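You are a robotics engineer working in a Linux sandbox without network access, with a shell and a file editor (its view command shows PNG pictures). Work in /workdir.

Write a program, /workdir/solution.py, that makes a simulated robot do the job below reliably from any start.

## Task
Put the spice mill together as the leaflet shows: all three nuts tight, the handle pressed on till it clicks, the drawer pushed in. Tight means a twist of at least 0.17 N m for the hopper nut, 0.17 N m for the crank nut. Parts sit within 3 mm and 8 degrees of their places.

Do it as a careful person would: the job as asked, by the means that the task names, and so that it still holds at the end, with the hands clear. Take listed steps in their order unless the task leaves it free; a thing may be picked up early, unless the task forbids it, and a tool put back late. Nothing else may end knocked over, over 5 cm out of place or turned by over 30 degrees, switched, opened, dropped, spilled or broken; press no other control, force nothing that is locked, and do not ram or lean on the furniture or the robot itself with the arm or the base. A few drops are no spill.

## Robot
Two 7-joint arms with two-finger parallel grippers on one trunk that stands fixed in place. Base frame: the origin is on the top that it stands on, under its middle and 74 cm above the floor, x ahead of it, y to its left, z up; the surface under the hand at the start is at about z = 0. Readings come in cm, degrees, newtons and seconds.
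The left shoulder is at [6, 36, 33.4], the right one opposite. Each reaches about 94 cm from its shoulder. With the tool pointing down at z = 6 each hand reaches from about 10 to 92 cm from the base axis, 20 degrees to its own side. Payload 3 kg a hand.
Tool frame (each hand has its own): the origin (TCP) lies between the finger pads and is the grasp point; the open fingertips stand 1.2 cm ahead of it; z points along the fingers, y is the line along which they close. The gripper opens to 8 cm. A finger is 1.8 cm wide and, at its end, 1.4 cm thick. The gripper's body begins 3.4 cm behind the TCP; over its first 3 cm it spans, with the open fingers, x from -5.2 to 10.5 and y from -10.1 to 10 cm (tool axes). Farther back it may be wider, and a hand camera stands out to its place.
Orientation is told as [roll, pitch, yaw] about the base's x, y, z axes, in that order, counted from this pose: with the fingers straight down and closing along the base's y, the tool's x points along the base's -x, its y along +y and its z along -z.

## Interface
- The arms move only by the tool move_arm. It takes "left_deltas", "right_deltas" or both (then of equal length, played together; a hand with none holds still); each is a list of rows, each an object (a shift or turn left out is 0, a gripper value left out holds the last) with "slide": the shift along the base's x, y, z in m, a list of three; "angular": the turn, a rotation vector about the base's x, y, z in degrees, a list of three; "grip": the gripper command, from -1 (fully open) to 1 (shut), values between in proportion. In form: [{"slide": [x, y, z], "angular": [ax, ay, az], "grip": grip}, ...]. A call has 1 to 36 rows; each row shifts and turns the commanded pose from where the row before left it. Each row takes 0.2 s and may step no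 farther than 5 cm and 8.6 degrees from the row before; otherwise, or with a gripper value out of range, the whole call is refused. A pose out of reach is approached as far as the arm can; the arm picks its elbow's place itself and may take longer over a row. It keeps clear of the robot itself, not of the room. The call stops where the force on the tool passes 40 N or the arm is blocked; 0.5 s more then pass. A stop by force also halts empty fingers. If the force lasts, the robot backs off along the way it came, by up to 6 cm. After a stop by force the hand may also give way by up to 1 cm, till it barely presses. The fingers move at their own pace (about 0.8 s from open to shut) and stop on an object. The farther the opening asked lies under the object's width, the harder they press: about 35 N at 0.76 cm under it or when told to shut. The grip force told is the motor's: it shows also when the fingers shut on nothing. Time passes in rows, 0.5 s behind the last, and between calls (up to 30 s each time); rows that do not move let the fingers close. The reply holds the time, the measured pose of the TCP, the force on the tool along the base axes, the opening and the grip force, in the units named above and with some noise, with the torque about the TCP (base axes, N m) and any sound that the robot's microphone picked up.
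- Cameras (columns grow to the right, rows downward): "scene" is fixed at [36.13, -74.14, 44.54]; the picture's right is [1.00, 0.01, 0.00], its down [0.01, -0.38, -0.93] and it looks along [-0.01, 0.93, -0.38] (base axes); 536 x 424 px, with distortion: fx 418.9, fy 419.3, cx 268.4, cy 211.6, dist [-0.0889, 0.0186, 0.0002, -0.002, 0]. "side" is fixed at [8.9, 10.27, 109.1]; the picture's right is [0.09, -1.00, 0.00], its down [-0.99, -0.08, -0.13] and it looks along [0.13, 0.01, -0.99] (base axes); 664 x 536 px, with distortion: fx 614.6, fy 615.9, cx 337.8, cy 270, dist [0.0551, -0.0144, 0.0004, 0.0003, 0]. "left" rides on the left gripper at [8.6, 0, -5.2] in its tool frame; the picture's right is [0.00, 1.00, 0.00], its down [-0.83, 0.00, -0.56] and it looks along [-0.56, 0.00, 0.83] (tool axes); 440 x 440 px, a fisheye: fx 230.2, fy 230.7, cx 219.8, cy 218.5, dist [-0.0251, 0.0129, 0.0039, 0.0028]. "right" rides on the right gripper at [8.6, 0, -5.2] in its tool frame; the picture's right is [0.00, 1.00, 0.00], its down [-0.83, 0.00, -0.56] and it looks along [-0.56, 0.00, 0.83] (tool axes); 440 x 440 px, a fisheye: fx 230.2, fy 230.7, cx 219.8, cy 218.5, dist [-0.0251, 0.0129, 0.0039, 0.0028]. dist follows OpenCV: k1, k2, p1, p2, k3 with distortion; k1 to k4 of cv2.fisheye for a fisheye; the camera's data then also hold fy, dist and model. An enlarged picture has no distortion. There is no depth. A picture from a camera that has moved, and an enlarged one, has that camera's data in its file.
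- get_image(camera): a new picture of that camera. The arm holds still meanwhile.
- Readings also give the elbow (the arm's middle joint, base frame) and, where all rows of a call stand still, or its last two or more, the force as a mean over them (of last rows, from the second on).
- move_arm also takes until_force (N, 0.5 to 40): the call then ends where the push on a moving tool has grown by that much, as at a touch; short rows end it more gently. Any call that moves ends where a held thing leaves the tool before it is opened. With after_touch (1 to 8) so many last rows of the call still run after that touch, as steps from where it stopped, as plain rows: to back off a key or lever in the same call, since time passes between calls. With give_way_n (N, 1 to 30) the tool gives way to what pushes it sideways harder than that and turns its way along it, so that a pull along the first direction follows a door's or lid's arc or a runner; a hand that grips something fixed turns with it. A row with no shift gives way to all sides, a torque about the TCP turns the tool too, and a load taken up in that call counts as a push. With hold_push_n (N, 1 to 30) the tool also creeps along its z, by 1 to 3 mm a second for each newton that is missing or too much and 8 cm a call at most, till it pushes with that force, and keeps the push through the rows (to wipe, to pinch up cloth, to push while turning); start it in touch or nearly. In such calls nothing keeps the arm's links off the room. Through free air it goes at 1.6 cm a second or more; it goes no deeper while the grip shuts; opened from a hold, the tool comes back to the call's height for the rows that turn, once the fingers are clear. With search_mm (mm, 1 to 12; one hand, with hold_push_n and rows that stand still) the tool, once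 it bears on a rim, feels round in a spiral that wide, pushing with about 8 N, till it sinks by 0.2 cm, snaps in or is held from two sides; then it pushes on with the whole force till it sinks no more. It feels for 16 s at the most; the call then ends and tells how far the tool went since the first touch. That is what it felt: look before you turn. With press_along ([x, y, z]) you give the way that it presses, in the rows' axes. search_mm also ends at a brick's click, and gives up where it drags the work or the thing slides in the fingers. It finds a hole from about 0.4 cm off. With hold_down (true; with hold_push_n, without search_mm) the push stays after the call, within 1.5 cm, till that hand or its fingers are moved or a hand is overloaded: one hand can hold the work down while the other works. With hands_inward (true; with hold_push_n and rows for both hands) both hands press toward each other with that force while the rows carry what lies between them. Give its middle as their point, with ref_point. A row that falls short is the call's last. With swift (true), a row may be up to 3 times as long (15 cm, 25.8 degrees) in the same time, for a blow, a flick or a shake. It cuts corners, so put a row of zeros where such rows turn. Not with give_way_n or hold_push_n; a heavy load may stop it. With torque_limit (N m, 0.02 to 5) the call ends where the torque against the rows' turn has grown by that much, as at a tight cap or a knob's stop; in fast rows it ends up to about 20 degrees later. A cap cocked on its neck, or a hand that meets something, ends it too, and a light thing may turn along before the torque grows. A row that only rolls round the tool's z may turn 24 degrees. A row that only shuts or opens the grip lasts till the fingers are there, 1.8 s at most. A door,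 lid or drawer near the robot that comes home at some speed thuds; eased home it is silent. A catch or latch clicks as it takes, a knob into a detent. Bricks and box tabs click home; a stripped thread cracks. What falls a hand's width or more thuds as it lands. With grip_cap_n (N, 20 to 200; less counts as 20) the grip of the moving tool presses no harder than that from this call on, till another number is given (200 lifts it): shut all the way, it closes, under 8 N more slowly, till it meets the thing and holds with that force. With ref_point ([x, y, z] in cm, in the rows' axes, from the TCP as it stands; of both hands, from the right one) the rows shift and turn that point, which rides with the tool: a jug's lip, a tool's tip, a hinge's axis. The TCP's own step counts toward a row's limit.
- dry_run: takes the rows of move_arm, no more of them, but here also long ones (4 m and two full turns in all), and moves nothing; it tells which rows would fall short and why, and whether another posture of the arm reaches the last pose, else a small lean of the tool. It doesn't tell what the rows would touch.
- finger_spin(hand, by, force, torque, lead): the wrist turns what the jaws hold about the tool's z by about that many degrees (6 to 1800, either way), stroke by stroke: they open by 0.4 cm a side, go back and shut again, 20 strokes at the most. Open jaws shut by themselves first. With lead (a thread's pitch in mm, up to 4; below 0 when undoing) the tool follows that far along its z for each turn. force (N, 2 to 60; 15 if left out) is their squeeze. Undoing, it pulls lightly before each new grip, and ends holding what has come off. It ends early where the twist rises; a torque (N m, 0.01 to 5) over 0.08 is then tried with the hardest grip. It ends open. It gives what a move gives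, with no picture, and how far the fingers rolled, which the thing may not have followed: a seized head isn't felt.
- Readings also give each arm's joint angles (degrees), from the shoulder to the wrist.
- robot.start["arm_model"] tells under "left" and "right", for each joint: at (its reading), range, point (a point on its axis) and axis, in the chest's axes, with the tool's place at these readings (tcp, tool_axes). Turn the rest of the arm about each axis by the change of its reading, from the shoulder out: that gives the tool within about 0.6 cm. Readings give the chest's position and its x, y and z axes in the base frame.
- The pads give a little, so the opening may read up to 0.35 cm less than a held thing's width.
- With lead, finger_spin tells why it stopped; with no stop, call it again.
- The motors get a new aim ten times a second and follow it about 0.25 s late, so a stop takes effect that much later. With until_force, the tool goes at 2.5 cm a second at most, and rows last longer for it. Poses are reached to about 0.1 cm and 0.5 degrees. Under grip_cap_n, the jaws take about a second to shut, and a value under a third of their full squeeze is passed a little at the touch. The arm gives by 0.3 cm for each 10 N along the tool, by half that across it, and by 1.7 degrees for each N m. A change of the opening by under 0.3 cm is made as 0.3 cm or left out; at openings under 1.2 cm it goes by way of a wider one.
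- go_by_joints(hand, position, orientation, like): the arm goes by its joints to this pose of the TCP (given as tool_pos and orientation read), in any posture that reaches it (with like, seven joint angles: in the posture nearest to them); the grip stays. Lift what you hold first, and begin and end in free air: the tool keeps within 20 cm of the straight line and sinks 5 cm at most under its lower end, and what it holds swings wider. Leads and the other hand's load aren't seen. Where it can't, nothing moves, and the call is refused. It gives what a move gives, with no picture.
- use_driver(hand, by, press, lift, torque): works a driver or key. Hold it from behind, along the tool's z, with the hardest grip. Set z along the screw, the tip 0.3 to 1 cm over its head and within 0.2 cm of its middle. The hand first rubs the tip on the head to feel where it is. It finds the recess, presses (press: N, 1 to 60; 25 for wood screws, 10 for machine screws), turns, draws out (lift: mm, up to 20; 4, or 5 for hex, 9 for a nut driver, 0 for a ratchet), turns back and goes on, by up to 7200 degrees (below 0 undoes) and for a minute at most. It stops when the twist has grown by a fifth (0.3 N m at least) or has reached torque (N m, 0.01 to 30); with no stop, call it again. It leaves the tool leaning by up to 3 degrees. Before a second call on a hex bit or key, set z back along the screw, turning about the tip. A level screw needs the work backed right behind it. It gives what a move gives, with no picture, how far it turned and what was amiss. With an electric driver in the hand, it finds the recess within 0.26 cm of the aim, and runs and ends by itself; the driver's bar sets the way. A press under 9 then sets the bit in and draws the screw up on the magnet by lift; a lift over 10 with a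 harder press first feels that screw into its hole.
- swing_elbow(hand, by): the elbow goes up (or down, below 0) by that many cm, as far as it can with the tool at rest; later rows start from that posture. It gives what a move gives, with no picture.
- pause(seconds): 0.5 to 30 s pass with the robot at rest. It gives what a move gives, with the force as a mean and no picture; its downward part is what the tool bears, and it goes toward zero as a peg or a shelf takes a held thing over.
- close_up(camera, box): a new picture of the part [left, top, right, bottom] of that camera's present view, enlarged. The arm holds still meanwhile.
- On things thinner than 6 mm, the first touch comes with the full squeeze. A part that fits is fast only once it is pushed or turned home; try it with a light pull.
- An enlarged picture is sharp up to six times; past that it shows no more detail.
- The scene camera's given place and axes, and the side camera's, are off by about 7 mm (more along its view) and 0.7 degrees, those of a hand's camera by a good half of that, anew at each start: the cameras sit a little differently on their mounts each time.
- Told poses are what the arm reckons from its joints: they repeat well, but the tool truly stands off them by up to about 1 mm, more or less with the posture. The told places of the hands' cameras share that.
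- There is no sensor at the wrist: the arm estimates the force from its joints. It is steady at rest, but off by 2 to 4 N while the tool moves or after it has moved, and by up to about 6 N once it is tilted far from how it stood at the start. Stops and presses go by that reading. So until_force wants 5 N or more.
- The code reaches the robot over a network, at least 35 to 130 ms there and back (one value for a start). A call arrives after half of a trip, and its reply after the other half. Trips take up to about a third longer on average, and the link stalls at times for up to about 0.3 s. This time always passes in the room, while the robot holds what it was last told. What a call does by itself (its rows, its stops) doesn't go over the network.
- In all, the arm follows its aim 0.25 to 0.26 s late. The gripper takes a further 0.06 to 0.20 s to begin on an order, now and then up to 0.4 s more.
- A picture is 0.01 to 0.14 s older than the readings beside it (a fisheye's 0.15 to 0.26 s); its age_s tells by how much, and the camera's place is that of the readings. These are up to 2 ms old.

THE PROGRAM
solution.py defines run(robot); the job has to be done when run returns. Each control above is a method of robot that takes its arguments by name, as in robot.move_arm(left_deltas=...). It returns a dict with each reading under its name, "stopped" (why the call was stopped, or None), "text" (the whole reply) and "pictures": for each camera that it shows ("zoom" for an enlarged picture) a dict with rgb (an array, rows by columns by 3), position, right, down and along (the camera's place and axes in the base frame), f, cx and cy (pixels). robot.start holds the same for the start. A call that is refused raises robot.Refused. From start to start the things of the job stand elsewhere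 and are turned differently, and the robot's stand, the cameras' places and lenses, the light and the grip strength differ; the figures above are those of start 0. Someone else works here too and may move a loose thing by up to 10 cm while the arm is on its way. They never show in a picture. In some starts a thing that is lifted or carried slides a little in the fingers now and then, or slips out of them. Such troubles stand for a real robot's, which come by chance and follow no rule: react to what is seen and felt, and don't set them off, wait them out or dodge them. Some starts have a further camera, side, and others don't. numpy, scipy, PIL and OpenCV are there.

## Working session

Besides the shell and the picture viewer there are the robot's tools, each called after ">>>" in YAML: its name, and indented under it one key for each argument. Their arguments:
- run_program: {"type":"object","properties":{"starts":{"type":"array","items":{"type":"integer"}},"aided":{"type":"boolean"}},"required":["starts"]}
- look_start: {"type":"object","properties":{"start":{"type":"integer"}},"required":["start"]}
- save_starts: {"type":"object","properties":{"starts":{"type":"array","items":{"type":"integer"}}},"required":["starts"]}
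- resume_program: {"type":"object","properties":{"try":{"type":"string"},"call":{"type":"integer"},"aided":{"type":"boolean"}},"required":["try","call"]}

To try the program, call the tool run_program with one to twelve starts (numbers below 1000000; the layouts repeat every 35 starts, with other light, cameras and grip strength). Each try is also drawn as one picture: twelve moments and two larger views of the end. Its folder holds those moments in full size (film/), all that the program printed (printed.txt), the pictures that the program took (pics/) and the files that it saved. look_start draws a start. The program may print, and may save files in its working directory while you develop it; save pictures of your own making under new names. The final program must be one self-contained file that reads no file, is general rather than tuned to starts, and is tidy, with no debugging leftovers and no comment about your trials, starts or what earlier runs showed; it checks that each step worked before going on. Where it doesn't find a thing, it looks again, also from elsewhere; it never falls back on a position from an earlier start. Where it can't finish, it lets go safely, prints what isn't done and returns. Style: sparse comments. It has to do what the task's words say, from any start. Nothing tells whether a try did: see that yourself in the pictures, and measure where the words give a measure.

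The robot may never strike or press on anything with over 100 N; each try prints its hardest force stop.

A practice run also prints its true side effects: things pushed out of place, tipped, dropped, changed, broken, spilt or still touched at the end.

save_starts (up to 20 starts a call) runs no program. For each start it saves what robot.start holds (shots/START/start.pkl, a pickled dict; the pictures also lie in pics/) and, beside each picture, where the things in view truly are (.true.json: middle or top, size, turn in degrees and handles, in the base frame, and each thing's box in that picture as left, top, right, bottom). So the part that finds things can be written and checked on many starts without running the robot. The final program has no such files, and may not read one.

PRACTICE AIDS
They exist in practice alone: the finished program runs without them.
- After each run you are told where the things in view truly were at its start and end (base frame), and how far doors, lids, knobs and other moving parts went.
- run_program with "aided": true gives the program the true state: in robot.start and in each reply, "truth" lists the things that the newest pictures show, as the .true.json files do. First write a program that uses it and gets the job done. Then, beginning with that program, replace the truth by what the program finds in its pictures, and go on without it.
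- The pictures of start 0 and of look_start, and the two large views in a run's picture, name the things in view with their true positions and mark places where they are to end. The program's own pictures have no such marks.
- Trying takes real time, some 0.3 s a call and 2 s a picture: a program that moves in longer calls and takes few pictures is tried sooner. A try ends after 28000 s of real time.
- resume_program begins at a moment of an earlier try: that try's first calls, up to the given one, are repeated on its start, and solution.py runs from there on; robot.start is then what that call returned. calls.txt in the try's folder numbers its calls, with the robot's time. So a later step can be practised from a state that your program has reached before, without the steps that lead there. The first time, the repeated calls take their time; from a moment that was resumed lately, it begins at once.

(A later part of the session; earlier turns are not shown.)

```bash
cd /workdir; cat src/e_robot.py src/f_look.py
```

```text
# ---------------------------------------------------------------- the robot

CAMERA = frame((8.6, 0, -5.2), unit(np.array([[0, 1, 0], [-0.827, 0, -0.562], [-0.562, 0, 0.827]])).T)


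def opening(width):
    return float(np.clip(1 - width / 4, -1, 1))


class Hand:
    def __init__(self, cell, name):
        start = cell.robot.start
        self.cell, self.name = cell, name
        self.arm = Kinematics(start['arm_model'][name], np.array(start['chest position']))
        self.mount = np.eye(4)
        self.held, self.grasp, self.span = None, None, 0.0
        self.way_out = []

    def read(self, what):
        return np.array(self.cell.state[f'{self.name}_{what}'], float)

    @property
    def other(self):
        return next(hand for hand in self.cell.hands if hand is not self)

    @property
    def q(self):
        return self.read('joint angles')

    @property
    def width(self):
        return float(self.read('width'))

    @property
    def pose(self):
        roll, pitch, yaw = self.read('orientation')
        return at(*self.read('tool_pos'), yaw, pitch, roll) @ DOWN

    def riders(self, width=None):
        spheres = finger_spheres(self.width if width is None else width)
        if self.held:
            load = self.held.kind.spheres
            spheres = np.r_[spheres, np.c_[apply(self.grasp, load[:, :3]), load[:, 3]]]
        return spheres

    def room(self, width=None, without=(), alone=False):
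        """This arm's room; alone: as it will be once the other arm is parked."""
        other = self.other
        centres, radii = other.arm.spheres(other.home if alone else other.q, other.riders())
        return Room(self.arm, self.riders(width), self.cell.blocks(without), self.cell.stand, (centres[0], radii))

    def rows(self, T, step=3.0, swing=7.0):
        now = self.pose
        shift, swivel = T[:3, 3] - now[:3, 3], turn_between(now, T)
        count = int(max(norm(shift) / step, norm(swivel) / swing)) + 1
        return [{'slide': list(shift / count / 100), 'angular': list(swivel / count)}] * count

    def move(self, control, **arguments):
        reply = self.cell.call(control, **arguments)
        if self.held and self.width < min(self.span - 0.3, 0.5 * self.span):
            part, self.held = self.held, None
            part.pose = self.pose @ self.grasp
            raise Failed(f'the {part.kind.name} slipped out of the fingers')
        return reply

    def play(self, rows, **options):
        for i in range(0, len(rows), 36):
            reply = self.move('move_arm', **{f'{self.name}_deltas': rows[i:i + 36]}, **options)
            if reply['stopped']:
                break
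        return reply

    def line(self, T, step=3.0, swing=7.0):
        stopped = self.play(self.rows(T, step, swing))['stopped']
        if stopped or norm((self.pose - T)[:3, 3]) > 1:
            raise Failed(f"the {self.name} hand did not get there: {stopped or 'out of reach'}")

    def touch(self, T, step, force):
        """Goes toward T and tells whether it met something on the way."""
        return bool(self.play(self.rows(T, step), until_force=force)['stopped'])

    def settle(self, T):
        """Goes to T and takes up what friction in the joints leaves over."""
        self.line(T, 2.0)
        for _ in range(4):
            now = self.pose
            if norm(T[:3, 3] - now[:3, 3]) < 0.05 and norm(turn_between(now, T)) < 0.4:
                break
            self.line(blend(now, T, 0.6))

    def grip(self, width, **options):
        return self.play([{'grip': opening(width)}], **options)

    def hop(self, q, T=None):
        T = self.arm.tool(q) if T is None else T
        angles = Rotation.from_matrix((T @ DOWN)[:3, :3]).as_euler('xyz', degrees=True)
        try:
            stopped = self.move('go_by_joints', hand=self.name, position=T[:3, 3].tolist(),
                                orientation=angles.tolist(), like=q.tolist())['stopped']
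        except self.cell.robot.Refused as why:
            log('REFUSED', self.name, why, self.q, q.round(1), self.other.q)  #D
            for share in np.linspace(self.q, q, 5)[1:]:
                self.line(self.arm.tool(share))
        else:
            if stopped:
                raise Failed(f'the {self.name} arm was stopped: {stopped}')

    def travel(self, goal, T=None, without=()):
        """Goes to these joint angles round whatever is in the way."""
        last, self.way_out = self.q, []
        for point in self.room(without=without).path(last, goal):
            count = int(np.abs(point - last)[:6].max() / 60) + 1
            for q in np.linspace(last, point, count + 1)[1:]:
                self.hop(q, T if np.allclose(q, goal) else None)
            last = point
        self.way_out = [self.pose]

    def back_out(self):
        """Returns to where the last travel ended."""
        while self.way_out:
            self.line(self.way_out.pop(), 1.5)

    @property
    def screens(self):
        screens = [(gripper_mesh(self.width), self.pose)]
        return screens + [(self.held.kind.mesh, self.pose @ self.grasp)] if self.held else screens

    def picture(self):
        return View(self.cell.call('get_image', camera=self.name)['pictures'][self.name], self.mount)

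    def zoom(self, points, margin=1.0):
        """An enlarged picture that holds these points."""
        wide = self.cell.lenses[self.name]
        local = apply(inv(self.pose @ CAMERA @ self.mount), points)
        uv = wide.pixels(local)
        half = np.ptp(uv, axis=0).max() / 2 + margin * wide.focal[0] / norm(local).min()
        half = int(np.clip(half, wide.size[0] / 12, wide.size[0] * 0.33))
        middle = np.clip((uv.min(0) + uv.max(0)) / 2, half, wide.size - half).astype(int)
        box = [*(middle - half).tolist(), *(middle + half).tolist()]
        return View(self.cell.call('close_up', camera=self.name, box=box)['pictures']['zoom'], self.mount)


class Cell:
    """The robot and what it knows of the table."""

    def __init__(self, robot):
        self.robot, self.state = robot, robot.start
        self.hands = [Hand(self, name) for name in HANDS]
        self.stand = stand_blocks([hand.arm.shoulder for hand in self.hands])
        self.lenses = {name: View(picture) for name, picture in robot.start['pictures'].items()}
        self.parts, self.sides = {}, {-1: 66, 1: 66}
        for hand in self.hands:
            T = at(36, 48 * np.sign(hand.arm.shoulder[1]), 42) @ DOWN
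            postures = hand.arm.postures(T)
            hand.home = postures[(hand.arm.awkwardness(postures) + norm(postures - hand.q) / 300).argmin()]

    @property
    def case(self):
        return self.parts['case']

    def place(self, part, pose):
        """Notes a part's pose; the case takes the fitted parts along."""
        part.pose = pose
        for other in self.parts.values() if part.kind is CASE else ():
            if other.seat is not None:
                other.pose = pose @ other.seat

    def call(self, control, **arguments):
        reply = getattr(self.robot, control)(**arguments)
        if 'left_tool_pos' in reply:
            self.state = reply
        dbg_call(self, control, arguments, reply)  #D
        return reply

    def blocks(self, without=()):
        """The things on the table, and the sides, of which no more is known to be free than the parts need."""
        known = [part for part in self.parts.values() if part.pose is not None]
        held = [hand.held for hand in self.hands]
        for side in (-1, 1):
            self.sides[side] = max([self.sides[side]] + [side * part.middle[1] + 14 for part in known])
        return [slab(150, 50, 0, 150, y=side * (y + 50)) for side, y in self.sides.items()] + [
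            blk for part in known if part not in without and part not in held for blk in part.blocks]


# ---------------------------------------------------------------- looking

SURE = 0.42


def back(T, by):
    return T @ at(z=-by)


def park(hand):
    if np.abs(hand.q - hand.home).max() > 15:
        hand.travel(hand.home)


def screens_for(hand, part):
    others = [p for p in hand.cell.parts.values() if p not in (part, hand.held) and p.pose is not None
              and p.kind is not LEAFLET and norm(p.middle - part.middle) < p.kind.radius + part.kind.radius + 3]
    return hand.screens + [(p.kind.mesh, p.pose) for p in others]


def sight(hand, part, reach=0.8):
    """Measures a part that stands near where it is thought to be; tells how well it fits."""
    kind, screens = part.kind, screens_for(hand, part)
    view = hand.zoom(part.points, reach + 0.3)
    swing = min(np.degrees(reach / kind.radius), 15) if kind.period or abs(part.pose[2, 2]) < 0.5 else 0
    centre, T = at(*part.middle), shifted(part.pose, -part.pose[2, 3] * Z * (kind is CASE))
    poses = [centre @ at(yaw=a) @ inv(centre) @ T for a in np.unique(np.linspace(-swing, swing, 5))]
    found = search(view, kind.mesh, poses, grid(reach, reach / 6), reach / 6, screens)
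    if not found:
        return 0.0
    score, pose = refine([view], kind.mesh, found[0][1], (0.3, 0.3, 0.05, 0, 0, swing), 0.2, screens, pivot=kind.middle)
    log('sight', kind.name, round(score, 2), round(found[0][0], 2), fmt(pose), 'moved', fmt(inv(part.pose) @ pose))  #D
    dbg('sight ' + kind.name, view, [(kind.mesh, pose)], screens, kind=kind.name, tool=hand.pose, w=hand.width)  #D
    if score >= SURE:
        hand.cell.place(part, pose)
    return score


def offset_along(hand, part, way, reach):
    """How well a fitted part is seen near its seat, and how far it stands off it along this way."""
    mesh, screens = part.kind.mesh, screens_for(hand, part)
    view = hand.zoom(np.r_[part.points, part.points + reach * way], 0.6)
    found = search(view, mesh, [part.pose], np.arange(-0.2, reach, 0.1)[:, None] * way, 0.12, screens, 2)
    spread = (*(0.06 + 0.2 * np.abs(way)), 1, 1, 2)
    score, pose = max([(0.0, part.pose)] + [refine([view], mesh, T, spread, 0.15, screens) for _, T in found], key=best)
    log('offset', part.kind.name, round(score, 2), fmt(inv(part.pose) @ pose))  #D
    dbg('seat ' + part.kind.name, view, [(mesh, pose)], screens, kind=part.kind.name, tool=hand.pose, w=hand.width)  #D
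    return score, (pose - part.pose)[:3, 3] @ way


def inspect(hand):
    """Measures how the held part sits in the fingers."""
    part, tool = hand.held, hand.pose
    T, screens = tool @ hand.grasp, hand.screens[:1]
    view = hand.zoom(apply(T, part.kind.mesh.points), 0.6)

    def fitted(T, swing):
        spread, pivot = (0.2, 0.1, 0.2, 1, swing, 2), apply(inv(T), tool[:3, 3])
        return refine([view], part.kind.mesh, T, spread, 0.25, screens, tool[:3, :3], pivot)

    score, part.pose = fitted(T, 2)
    if score < 0.6:
        poses = [tool @ at(pitch=pitch) @ hand.grasp for pitch in range(-30, 31, 5)]
        found = search(view, part.kind.mesh, poses, grid(1.2, 0.15, (tool[:3, 0], tool[:3, 2])), 0.15, screens, 3)
        others = [fitted(pose, 4) for _, pose in found]
        score, part.pose = max([(score, part.pose)] + [(s - 0.05, pose) for s, pose in others], key=best)
    log('inspect', part.kind.name, round(score, 2), 'change', fmt(inv(tool) @ part.pose @ inv(hand.grasp)))  #D
    dbg('held ' + part.kind.name, view, [(part.kind.mesh, part.pose)], screens, kind=part.kind.name, tool=tool, w=hand.width)  #D
    hand.grasp = inv(tool) @ part.pose
    return score


def calibrate(hand):
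    """Finds the camera's true place on the hand from views of the case."""
    cell, case = hand.cell, hand.cell.parts['case']
    park(hand.other)
    room, views = hand.room(), []
    plans = [(T, room.follow([T])) for T in (at(*case.pose[:2, 3] + (x, 0), 24) @ DOWN for x in (0, -4, 4))]
    T, (_, (q,)) = min((plan for plan in plans if plan[1]), key=lambda plan: plan[1][0])
    hand.travel(q, T)
    first = hand.q
    for last in sorted((-160, -45, 70), key=lambda a: abs(a - first[6])):
        hand.travel(np.r_[hand.q[:6], last])
        views.append(hand.zoom(case.points, 2))
    hand.line(shifted(hand.pose, -9 * unit((hand.arm.shoulder - T[:3, 3]) * (0, 1, 0))))
    views.append(hand.zoom(case.points, 2))
    x = None
    for reach in (1.2, 0.3):
        x, score = fit(views, CASE.mesh, lambda x, _: case.pose @ at(x[6], x[7], 0, x[8]), [0.5] * 8 + [2], reach,
                       mount_of=lambda x: nudge(x[:6]), start=x)
    hand.mount = nudge(x[:6])
    cell.place(case, case.pose @ at(x[6], x[7], 0, x[8]))
    log('calibrated', hand.name, x.round(3), round(score, 2))  #D
```

```bash
cd /workdir; cat src/g_move.py src/k_run.py
```

```text
# ---------------------------------------------------------------- picking and placing

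Move = collections.namedtuple('Move', 'cost hand grasp width q_from goal q_to')
# How a part is fitted on a base: its seats there, the pitches of the grasp, and the offsets it passes on its way.
Fitting = collections.namedtuple('Fitting', 'base seats pitches way')


def grasps(holds, pitches):
    return [(hold @ at(pitch=pitch) @ DOWN @ at(z=-0.35), width) for hold, width in holds for pitch in pitches]


def off_table(grasp, *poses):
    """The grasp, raised on the part till the fingertips clear the table with the part at each of these poses."""
    for pose in poses:
        T = pose @ grasp
        lowest = T[2, 3] + 1.2 * T[2, 2] - 0.9 * abs(T[2, 0]) - 3 * abs(T[2, 1])
        grasp = inv(pose) @ shifted(T, max(0, 0.15 - lowest) * Z)
    return grasp


def spread(width):
    return min(width + 1.6, 8)


def lift_off(part, pose, T):
    """Where the tool goes from T once it holds the part at this pose: off the mill or out of the holder straight up."""
    if pose[2, 3] > 5:
        return shifted(T, max(17.5 - pose[2, 3], 3) * Z)
    return shifted(T, 5 * Z) if part.kind is SPINDLE else shifted(back(T, 4), Z)


def reach_for(room, part, pose, grasp):
    """Cost and postures for reaching to the part at this pose and away again, or None."""
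    T = pose @ grasp
    if T[2, 2] < -0.2 and abs(T[2, 1]) < 0.15:
        return room.follow([back(T, 6), shifted(T, 0.3 * Z), lift_off(part, pose, T)])


def way_in(fitting, seat, grasp):
    return [fitting.base.pose @ at(*offset) @ seat @ grasp for offset in fitting.way]


def plan_fitting(cell, part, pose, fitting):
    """The best way to take the part from this pose straight to the case, or None."""
    moves = []
    for hand in cell.hands:
        rooms, at_seat = {}, {}
        for grasp, width in grasps(part.kind.holds, fitting.pitches):
            room = rooms.setdefault(width, hand.room(spread(width), (part,), alone=True))
            grasp = off_table(grasp, pose)
            pick = reach_for(room, part, pose, grasp)
            for seat in fitting.seats if pick else ():
                key = (width, *(seat @ grasp).round(2).ravel())
                if key not in at_seat:
                    at_seat[key] = room.follow(way_in(fitting, seat, grasp))
                if at_seat[key]:
                    cost, postures = at_seat[key]
                    cost += pick[0] + norm(pick[1][-1] - postures[0]) / 250 + 1 + grasp[2, 2] + width / 10
                    cost += part.grudge(hand, grasp)
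                    moves.append(Move(cost, hand, grasp, width, pick[1][0], seat, postures[0]))
    return min(moves, key=best, default=None)


def plan_delivery(hand, fitting):
    """The best way to fit the part as it sits in the fingers, or None."""
    part, grasp, width = hand.held, inv(hand.grasp), hand.span
    hand.held = None
    room = hand.room(width + 1, (part,), alone=True)
    hand.held = part
    plans = [(seat, room.follow(way_in(fitting, seat, grasp))) for seat in fitting.seats]
    return min((Move(plan[0] + norm(plan[1][0] - hand.q) / 100, hand, grasp, width, None, seat, plan[1][0])
                for seat, plan in plans if plan), key=best, default=None)


def free_spots(cell, part, reserved=()):
    """A few places on the table with room for the part and a hand."""
    spots = np.array([(x, y, 0) for x in range(16, 50, 2) for y in range(-44, 46, 2)], float)
    room = np.min([block_distance(blk, spots + h * Z) + (3 if blk[0][2, 3] + blk[1][2] < 2.6 else 0)
                   for blk in [*cell.blocks((part,)), *cell.stand, *reserved] for h in (1, 8)], 0) - part.kind.radius
    worth = np.where(room > 4.5, np.minimum(room, 11) - norm(spots - part.middle) / 12, -np.inf)
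    for _ in range(5):
        if np.isfinite(worth.max()):
            spot = spots[worth.argmax()]
            yield spot
            worth[norm(spots - spot) < 14] = -np.inf


def rests_for(part, pose):
    """The rests that are no less upright than this pose, the most upright first."""
    return [rest for rest in sorted(part.kind.rests, key=lambda T: -T[2, 2]) if rest[2, 2] > pose[2, 2] - 0.3]


def plan_puts(room, part, grasp, rest, spot):
    for goal in (at(*spot, yaw) @ rest for yaw in range(0, 360, 30)):
        put = reach_for(room, part, goal, grasp)
        if put:
            yield put[0], goal, put[1][-1]


def plan_shifts(cell, part, pose, reserved=()):
    """Ways to set the part down elsewhere."""
    picks = []
    for hand in cell.hands:
        for grasp, width in grasps(part.kind.holds + part.kind.spare, range(0, 360, 10)):
            if (pose @ grasp)[2, 2] < -0.2:
                room = hand.room(spread(width), (part,), alone=True)
                pick = reach_for(room, part, pose, off_table(grasp, pose))
                if pick:
                    extra = 1 + (pose @ grasp)[2, 2] + part.grudge(hand, grasp)
                    picks.append((pick[0] + extra, extra, hand, grasp, width, room))
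    picks.sort(key=best)
    for rest, spot in itertools.product(rests_for(part, pose), free_spots(cell, part, reserved)):
        moves = []
        usable = [p for p in picks if (rest @ p[3])[2, 2] < -0.2 and abs((rest @ p[3])[2, 1]) < 0.15]
        for _, extra, hand, grasp, width, room in usable[:8]:
            grasp = off_table(grasp, pose, rest)
            pick = reach_for(room, part, pose, grasp)
            for cost, goal, q in plan_puts(room, part, grasp, rest, spot) if pick else ():
                cost += pick[0] + extra + norm(pick[1][-1] - q) / 250
                moves.append(Move(cost, hand, grasp, width, pick[1][0], goal, q))
        yield from sorted(moves, key=best)[:2]


def plan_shift(cell, part, pose, fitting, depth):
    """A move on the table after which the part can be fitted with at most depth more such moves."""
    plans = []
    for move in itertools.islice(plan_shifts(cell, part, pose), 12):
        then = plan_shift(cell, part, move.goal, fitting, depth - 1) if depth else \
            plan_fitting(cell, part, move.goal, fitting)
        if then:
            plans.append(move._replace(cost=move.cost + then.cost))
        if len(plans) == (1 if depth else 6):
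            break
    return min(plans, key=best, default=None)


def take(part, move):
    hand = move.hand
    park(hand.other)
    part.tried.append((hand, move.grasp))
    hand.grip(spread(move.width))
    hand.travel(move.q_from, back(part.pose @ move.grasp, 6))
    if sight(hand, part) < SURE:
        raise Failed(f'the {part.kind.name} is not where it was')
    T = part.pose @ move.grasp
    hand.line(back(T, 3))
    if hand.touch(T, 0.5, 12) and norm((hand.pose - T)[:3, 3]) > 0.5:
        raise Failed(f'the fingers met something at the {part.kind.name}')
    hand.settle(T)
    hand.grip(0)
    log('gripped', brief(hand.cell.state, hand.name))  #D
    if not -0.45 < hand.width - move.width < 0.3:
        hand.grip(spread(move.width))
        raise Failed(f'the fingers missed the {part.kind.name}')
    hand.held, hand.grasp, hand.span = part, inv(hand.pose) @ part.pose, hand.width
    hand.grasp[1, 3] = inv(move.grasp)[1, 3]
    hand.way_out = [lift_off(part, part.pose, hand.pose)]
    hand.back_out()
    inspect(hand)


def let_go(hand, pose, width, away):
    """Leaves the held part at this pose and takes the open hand away from it."""
    hand.held.pose, hand.held = pose, None
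    hand.grip(min(width, 8))
    hand.way_out = [away]
    hand.back_out()


def put(hand, goal, q):
    part = hand.held
    hand.travel(q, lift_off(part, goal, goal @ inv(hand.grasp)))
    inspect(hand)
    T = goal @ inv(hand.grasp)
    hand.line(shifted(T, Z))
    hand.touch(shifted(T, -0.1 * Z), 0.2, 6)
    log('put', brief(hand.cell.state, hand.name))  #D
    let_go(hand, goal, spread(hand.span), back(hand.pose, 6))


def set_down(hand):
    """Puts the held part on the table, to be taken anew."""
    part, hand.held = hand.held, None
    room = hand.room(spread(hand.span), (part,))
    hand.held = part
    for rest, spot in itertools.product(rests_for(part, DOWN), free_spots(hand.cell, part)):
        plans = list(plan_puts(room, part, off_table(inv(hand.grasp), rest), rest, spot))
        if plans:
            return put(hand, *min(plans, key=lambda plan: plan[0] + norm(plan[2] - hand.q) / 100)[1:])
    raise Failed(f'no place to put the {part.kind.name} down')


def fetch(cell, part, fitting):
    """Brings the part before its seat, setting it down on the way if it needs another grasp."""
    move = None
    for hand in cell.hands:
        if hand.held is part:
            move = plan_delivery(hand, fitting)
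            if not move:
                set_down(hand)
    for _ in range(0 if move else 4):
        move = plan_fitting(cell, part, part.pose, fitting)
        if move:
            log('fit plan', part.kind.name, move.hand.name, round(move.cost, 2), move.width, fmt(move.grasp @ DOWN))  #D
            take(part, move)
            break
        shift = next(filter(None, (plan_shift(cell, part, part.pose, fitting, depth) for depth in range(3))), None)
        if not shift:
            break
        log('shift plan', part.kind.name, shift.hand.name, round(shift.cost, 2), fmt(part.pose @ shift.grasp @ DOWN), fmt(shift.goal))  #D
        take(part, shift)
        put(shift.hand, shift.goal, shift.q_to)
    if not move:
        raise Failed(f'no way to bring the {part.kind.name} to its place')
    move.hand.travel(move.q_to, way_in(fitting, move.goal, move.grasp)[0])
    return move


def line_up(move, base, offset):
    """Holds the part at this offset from its seat, going by pictures of both; returns the tool's pose at the seat."""
    hand, name = move.hand, move.hand.held.kind.name
    for reach in (0.8, 0.4):
        if sight(hand, base, reach) < SURE:
            raise Failed(f'the {base.kind.name} is not where it was')
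        if inspect(hand) < SURE:
            raise Failed(f'the {name} is not seen well in the fingers')
        slip = hand.grasp @ move.grasp
        if norm(slip[:3, 3]) > 0.8 or norm(turn_between(np.eye(4), slip)) > 10:
            raise Failed(f'the {name} has shifted in the fingers')
        hand.settle(base.pose @ at(*offset) @ move.goal @ inv(hand.grasp))
    hand.way_out.append(hand.pose)
    log('aligned', brief(hand.cell.state, hand.name))  #D
    return base.pose @ move.goal @ inv(hand.grasp)


def feel_in(hand, T, slack=0.35):
    """Lowers the held part till the tool is at T, feeling round where it bears on a rim."""
    hand.touch(shifted(T, -0.15 * Z), 0.15, 6)
    log('lowered', (hand.pose - T)[:3, 3].round(2), brief(hand.cell.state, hand.name))  #D
    for _ in range(2):
        if (hand.pose - T)[2, 3] > slack:
            hand.play([{}] * 5, hold_push_n=8, search_mm=3, press_along=[0, 0, -1])
            log('felt', (hand.pose - T)[:3, 3].round(2), brief(hand.cell.state, hand.name))  #D
    if (hand.pose - T)[2, 3] > slack:
        raise Failed(f'the {hand.held.kind.name} does not go in')


# ---------------------------------------------------------------- the job

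STEPS = [
    ('room round the case', 'case', make_room),
    ('spindle in its bearing', 'spindle', fit_spindle),
    ('burr ring in its pocket', 'burr ring', fit_ring),
    ('hopper on the case', 'hopper', fit_hopper),
    ('first hopper nut tight', 'hopper nut', fit_hopper_nut),
    ('second hopper nut tight', 'hopper nut 2', fit_hopper_nut),
    ('collar on the spindle', 'collar', fit_collar),
    ('crank on the square', 'crank', fit_crank),
    ('crank nut tight', 'crank nut', fit_crank_nut),
    ('crank along the case', 'crank', point_crank),
    ('handle pressed on', 'handle', fit_handle),
    ('crank still along the case', 'crank', point_crank),
    ('drawer pushed in', 'drawer', fit_drawer),
]


def withdraw(cell):
    """Takes both hands out of the work, opening the fingers if they hold no loose part."""
    for hand in cell.hands:
        with contextlib.suppress(Failed):
            if hand.way_out and not hand.held and hand.width > 0.5:
                hand.grip(min(hand.width + 1, 8))
            hand.back_out()


def recover(cell, part, tries):
    withdraw(cell)
    holder = next((hand for hand in cell.hands if hand.held), None)
    if holder and tries % 2 == 0:
        set_down(holder)
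    find_again(cell, part)


def carry_out(cell, part, step):
    for tries in range(7):
        try:
            if tries:
                recover(cell, part, tries)
            return step(cell, part)
        except Failed as why:
            print(f'trying again: {why}')
            log('FAILED', why)  #D
    raise Failed('too many tries')


def clear_away(cell):
    withdraw(cell)
    for hand in cell.hands:
        with contextlib.suppress(Failed):
            if hand.held:
                set_down(hand)
            park(hand)


def assemble(cell, steps):
    while steps:
        _, name, step = steps[0]
        log('STEP', steps[0][0])  #D
        carry_out(cell, cell.parts[name], step)
        steps.pop(0)
        checkpoint(cell, str(len(STEPS) - len(steps)))  #D


def run(robot):
    cell, steps = Cell(robot), list(STEPS)
    try:
        survey(cell)
        assemble(cell, steps)
    except Failed as why:
        print(f'stopping: {why}')
    clear_away(cell)
    print('not done: ' + ', '.join(title for title, _, _ in steps) if steps else 'the spice mill is together')
```

```bash
cd /workdir; cat src/h_steps.py
```

```text
# ---------------------------------------------------------------- parts that are set on from above

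THREAD, CRANK_FOOT = 0.6, 14.35


def from_above(base, seat, kind, pitches, high, low=0.0):
    seats = [seat @ at(yaw=yaw) for yaw in range(0, 360, kind.period or 20)]
    return Fitting(base, seats, pitches, [(0, 0, high), (0, 0, low + 0.4)])


def drop_in(cell, part, fitting, near):
    """Lowers the part on its seat from a height near it, and returns the move with the part still in the hand."""
    move = fetch(cell, part, fitting)
    T = line_up(move, fitting.base, (0, 0, near))
    feel_in(move.hand, shifted(T, (fitting.way[-1][2] - 0.4) * Z))
    return move


def leave(move, base, rise=6):
    hand, part = move.hand, move.hand.held
    part.seat = inv(hand.cell.case.pose) @ base.pose @ move.goal
    let_go(hand, base.pose @ move.goal, move.width + 1, shifted(back(hand.pose, rise - 2), 2 * Z))


def check_seat(hand, part, slack=0.25):
    """Looks whether the part is down on its seat; if not, it counts as loose again."""
    score, height = offset_along(hand, part, Z, 2.5)
    tlog(hand.cell, part)  #D
    if score < SURE or height > slack:
        part.seat, part.pose = None, shifted(part.pose, height * Z)
        raise Failed(f'the {part.kind.name} does not sit in its place')


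def fit_spindle(cell, part):
    move = drop_in(cell, part, from_above(cell.case, at(z=BEARING - 0.95), SPINDLE, (0, 20, -20, 70), 5), 1.5)
    leave(move, cell.case)
    check_seat(move.hand, part, 0.4)


def fit_ring(cell, part):
    move = drop_in(cell, part, from_above(cell.case, at(z=6.95), RING, (45,), 10.5, 1.2), 2.3)
    leave(move, cell.case, 8)
    check_seat(move.hand, part, 0.4)


def fit_hopper(cell, part):
    move = drop_in(cell, part, from_above(cell.case, at(z=CASE_TOP), HOPPER, (0, 20), 9), 3.7)
    leave(move, cell.case)
    check_seat(move.hand, part, 0.4)


def fit_collar(cell, part):
    move = drop_in(cell, part, from_above(cell.case, at(z=13.1), COLLAR, (0, 20), 5.5), 3.6)
    leave(move, cell.case)
    check_seat(move.hand, part, 0.4)


def hover(cell, point):
    """Brings the handier hand upright over this point and returns it."""
    plans = []
    for hand in cell.hands:
        room = hand.room(alone=True)
        for T in (at(*point, yaw) @ DOWN for yaw in range(0, 360, 30)):
            plan = room.follow([T])
            if plan:
                plans.append((plan[0] + norm(plan[1][0] - hand.q) / 60, hand, T, plan[1][0]))
    if not plans:
        raise Failed('no hand gets over the mill')
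    _, hand, T, q = min(plans, key=best)
    park(hand.other)
    hand.travel(q, T)
    return hand


def measure_square(hand):
    """Measures how the spindle's square is turned."""
    spindle = hand.cell.parts['spindle']
    view, screens = hand.zoom(apply(spindle.pose, [8 * Z, 11 * Z]), 0.6), screens_for(hand, spindle)
    score, pose = max((refine([view], SPINDLE.mesh, spindle.pose @ at(yaw=yaw), (0.05, 0.05, 0.05, 0, 0, 10), 0.15, screens)
                       for yaw in range(0, 90, 15)), key=best)
    log('square', round(score, 2), round(yaw_of(inv(spindle.pose) @ pose), 1))  #D
    dbg('square', view, [(SPINDLE.mesh, pose)], screens)  #D
    spindle.seat = spindle.seat @ at(yaw=yaw_of(inv(spindle.pose) @ pose))
    spindle.pose = hand.cell.case.pose @ spindle.seat


def fit_crank(cell, part):
    for hand in cell.hands:
        if hand.held:
            set_down(hand)
    measure_square(hover(cell, cell.case.pose[:3, 3] + 21 * Z))
    square = at(z=CRANK_FOOT, yaw=yaw_of(cell.parts['spindle'].seat))
    fitting = from_above(cell.case, square, SPINDLE, (0,), 4)
    leave(drop_in(cell, part, fitting, 2.3), cell.case)
    tlog(cell, part)  #D


def fit_handle(cell, part):
    crank = cell.parts['crank']
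    move = drop_in(cell, part, from_above(crank, at(STUD_X, 0, 0.78), HANDLE, (0, 20, 50, 70, 80, 90), 4, 1.0), 2.0)
    for push in (15, 21, 28):
        text = move.hand.play([{}] * 12, hold_push_n=push, press_along=[0, 0, -1])['text']
        log('pressed', push, brief(cell.state, move.hand.name))  #D
        if 'snap' in text or 'click' in text:
            leave(move, crank)
            offset_along(move.hand, part, Z, 2)  #D
            tlog(cell, part, crank)  #D
            return
    raise Failed('the handle does not click')


# ---------------------------------------------------------------- nuts

def set_nut(cell, part, seat):
    """Sets a nut on the start of its thread."""
    move = drop_in(cell, part, from_above(cell.case, seat, part.kind, (0,), 4, THREAD), 1.9)
    felt = move.hand.pose @ move.hand.grasp
    leave(move, cell.case)
    part.pose[:2, 3] = felt[:2, 3]
    check_seat(move.hand, part, THREAD + 0.4)


def roll(angle, step):
    count = int(abs(angle) / step - 1e-6) + 1
    return [{'angular': [0, 0, angle / count]}] * count


def plan_strokes(room, centre, swing):
    """The best turn of the tool for strokes about this centre, as (cost, pose, posture above it, swing), or None."""
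    plans = []
    for yaw in range(0, 360, 15):
        T = at(*centre, yaw) @ DOWN
        plan = room.follow([shifted(T, 5 * Z), T, T @ at(yaw=-swing), T @ at(yaw=swing)])
        if plan:
            plans.append((plan[0], T, plan[1][0], swing))
    return min(plans, key=best, default=None)


def nut_centre(nut):
    return nut.pose[:3, 3] + (1.7 if nut.kind is CAP else 1.5) * Z


def choose_turner(cell, nut):
    """The hand that turns this nut best, and its plan of strokes."""
    for swing in (45, 30, 20):
        plans = [(hand, plan_strokes(hand.room(3.4, (nut,), alone=True), nut_centre(nut), swing)) for hand in cell.hands]
        plans = [(plan[0] + norm(plan[2] - hand.q) / 100, hand, plan) for hand, plan in plans if plan]
        if plans:
            return min(plans, key=best)[1:]
    raise Failed(f'no way to turn the {nut.kind.name}')


def over_nut(hand, strokes):
    hand.grip(3.4)
    hand.travel(strokes[2], shifted(strokes[1], 5 * Z))


def run_down(hand, middle, swing):
    """Turns a nut in strokes about the tool's pose middle till it stands and the pads slip round it."""
    middle = middle.copy()

    def rolled():
        return swing - wrap(yaw_of(hand.pose) - yaw_of(middle))

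    def regrip():
        hand.play([{'grip': opening(3.4)}] + roll(rolled(), 22))
        return hand.rows(blend(hand.pose, middle @ at(yaw=-swing), 0.7))

    def twists():
        return np.array([hand.play(roll(-5, 5))[f'{hand.name}_moment'][2] for _ in range(min(swing * 2 // 5, 12))])

    done, test_at = 0, 3600 * THREAD + 360
    while done < 3600 * THREAD + 1500:
        reply = hand.play(regrip() + [{'grip': 1}] + roll(-2 * swing, 15), torque_limit=0.45)
        done += max(rolled(), 20)
        log('stroke', round(done), brief(hand.cell.state, hand.name))  #D
        if hand.width < 1.8:
            return False
        if reply['stopped'] or done > test_at:
            hand.play(regrip())
            idle = twists().mean()
            hand.play(regrip() + [{'grip': 1}])
            felt = twists() - idle
            log('twists', idle.round(2), felt.round(2))  #D
            if np.sort(felt)[-3:].mean() > 0.2:
                return True
            test_at = max(test_at, done + 300)
        else:
            middle[:2, 3] += 0.4 * (hand.pose - middle)[:2, 3]
    return False


def screw(hand, nut, strokes):
    over_nut(hand, strokes)
    if hand.touch(strokes[1], 0.5, 10) and norm((hand.pose - strokes[1])[:3, 3]) > 0.5:
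        raise Failed(f'the fingers met something at the {nut.kind.name}')
    tight = run_down(hand, strokes[1], strokes[3])
    hand.grip(3.4)
    hand.line(back(hand.pose, 5))
    hand.way_out = []
    score, height = offset_along(hand, nut, Z, 1.2)
    tlog(hand.cell, nut)  #D
    if score < SURE:
        nut.seat = None
    if score < SURE or not tight or height > 0.3:
        raise Failed(f'the {nut.kind.name} is not tight on its seat')


def fit_hopper_nut(cell, part):
    if part.seat is None:
        taken = [other.seat[0, 3] for other in cell.parts.values() if other.kind is NUT and other.seat is not None]
        set_nut(cell, part, at(-taken[0] if taken else STUD_X, 0, 9.1))
    hand, strokes = choose_turner(cell, part)
    park(hand.other)
    screw(hand, part, strokes)


def plan_stop(cell, cap):
    """Poses for one hand to stand in the crank's way while the other turns the crank nut."""
    crank, stops = cell.parts['crank'], []
    for hand in cell.hands:
        room = hand.room(0, alone=True)
        for yaw, tilt, flip in itertools.product(range(0, 360, 15), (60, 75, 90), (0, 180)):
            T = at(*cap.pose[:2, 3], 0, yaw) @ at(7, 0, 14.1, pitch=tilt) @ at(yaw=flip) @ DOWN
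            plan = abs(wrap(yaw - yaw_of(crank.pose))) > 35 and room.follow([back(T, 6), T])
            if plan:
                stops.append((plan[0], hand, T, plan[1]))
    stops.sort(key=best)
    for swing in (45, 30):
        plans = []
        for cost, helper, T, postures in stops[:40]:
            room = helper.other.room(3.4, (cap,))
            centres, radii = helper.arm.spheres(postures[-1], finger_spheres(0))
            room.other = centres[0], radii
            strokes = plan_strokes(room, nut_centre(cap), swing)
            if strokes:
                plans.append((cost + strokes[0], helper, T, postures[0], strokes))
            if len(plans) == 6:
                break
        if plans:
            return min(plans, key=best)[1:]
    raise Failed('no way to hold the crank')


def fit_crank_nut(cell, part):
    if part.seat is None:
        set_nut(cell, part, at(z=15.15))
    measure_crank(hover(cell, cell.case.pose[:3, 3] + 22 * Z))
    helper, T, q, strokes = plan_stop(cell, part)
    log('stop', helper.name, fmt(T @ DOWN), q.round(), strokes[3], fmt(strokes[1] @ DOWN))  #D
    park(helper.other)
    helper.grip(0)
    helper.travel(q, back(T, 6))
    helper.touch(T, 0.5, 10)
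    screw(helper.other, part, strokes)
    helper.back_out()


def measure_crank(hand):
    """Measures which way the fitted crank points."""
    cell, crank = hand.cell, hand.cell.parts['crank']
    hub = cell.case.pose @ at(z=CRANK_FOOT)
    view = hand.zoom(apply(hub, lifted(circle(8.5), 1)))
    handle = cell.parts['handle']
    screens = [(mesh, T) for mesh, T in screens_for(hand, crank) if mesh is not HANDLE.mesh]
    mesh = CRANK.mesh if handle.seat is None else CRANK.mesh.joined(HANDLE.mesh, at(STUD_X, 0, 0.75))
    poses = [hub @ at(yaw=yaw, pitch=droop) for yaw in range(0, 360, 4) for droop in (0, 5, 11)]
    found = search(view, mesh, poses, grid(0.2, 0.2), 0.25, screens, 3)
    score, pose = max((refine([view], mesh, T, (0.1, 0.1, 0.1, 2, 2, 4), 0.3, screens) for _, T in found), key=best)
    log('crank', round(score, 2), fmt(inv(hub) @ pose))  #D
    dbg('crank', view, [(mesh, pose)], screens)  #D
    if score < SURE:
        raise Failed('the crank is not seen on the spindle')
    crank.seat = at(z=CRANK_FOOT, yaw=yaw_of(inv(hub) @ pose))
    if handle.seat is not None:
        handle.seat = crank.seat @ at(STUD_X, 0, 0.75)
    cell.place(cell.case, cell.case.pose)
    return yaw_of(crank.seat)


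def point_crank(cell, crank):
    """Swings the crank by its tight nut till it points along the case."""
    hand, strokes = choose_turner(cell, cell.parts['crank nut'])
    _, middle, _, swing = strokes
    park(hand.other)
    over_nut(hand, strokes)
    for _ in range(4):
        angle = measure_crank(hand)
        if abs(angle) < 3.5:
            return
        count = int(abs(angle) / 2 / swing) + 1
        for _ in range(count):
            hand.line(middle @ at(yaw=-angle / count / 2), 1.0, 8)
            hand.play([{'grip': 1}] + roll(-angle / count, 8) + [{}, {'grip': opening(3.4)}])
        hand.line(shifted(middle, 5 * Z))
    raise Failed('the crank does not point along the case')
```

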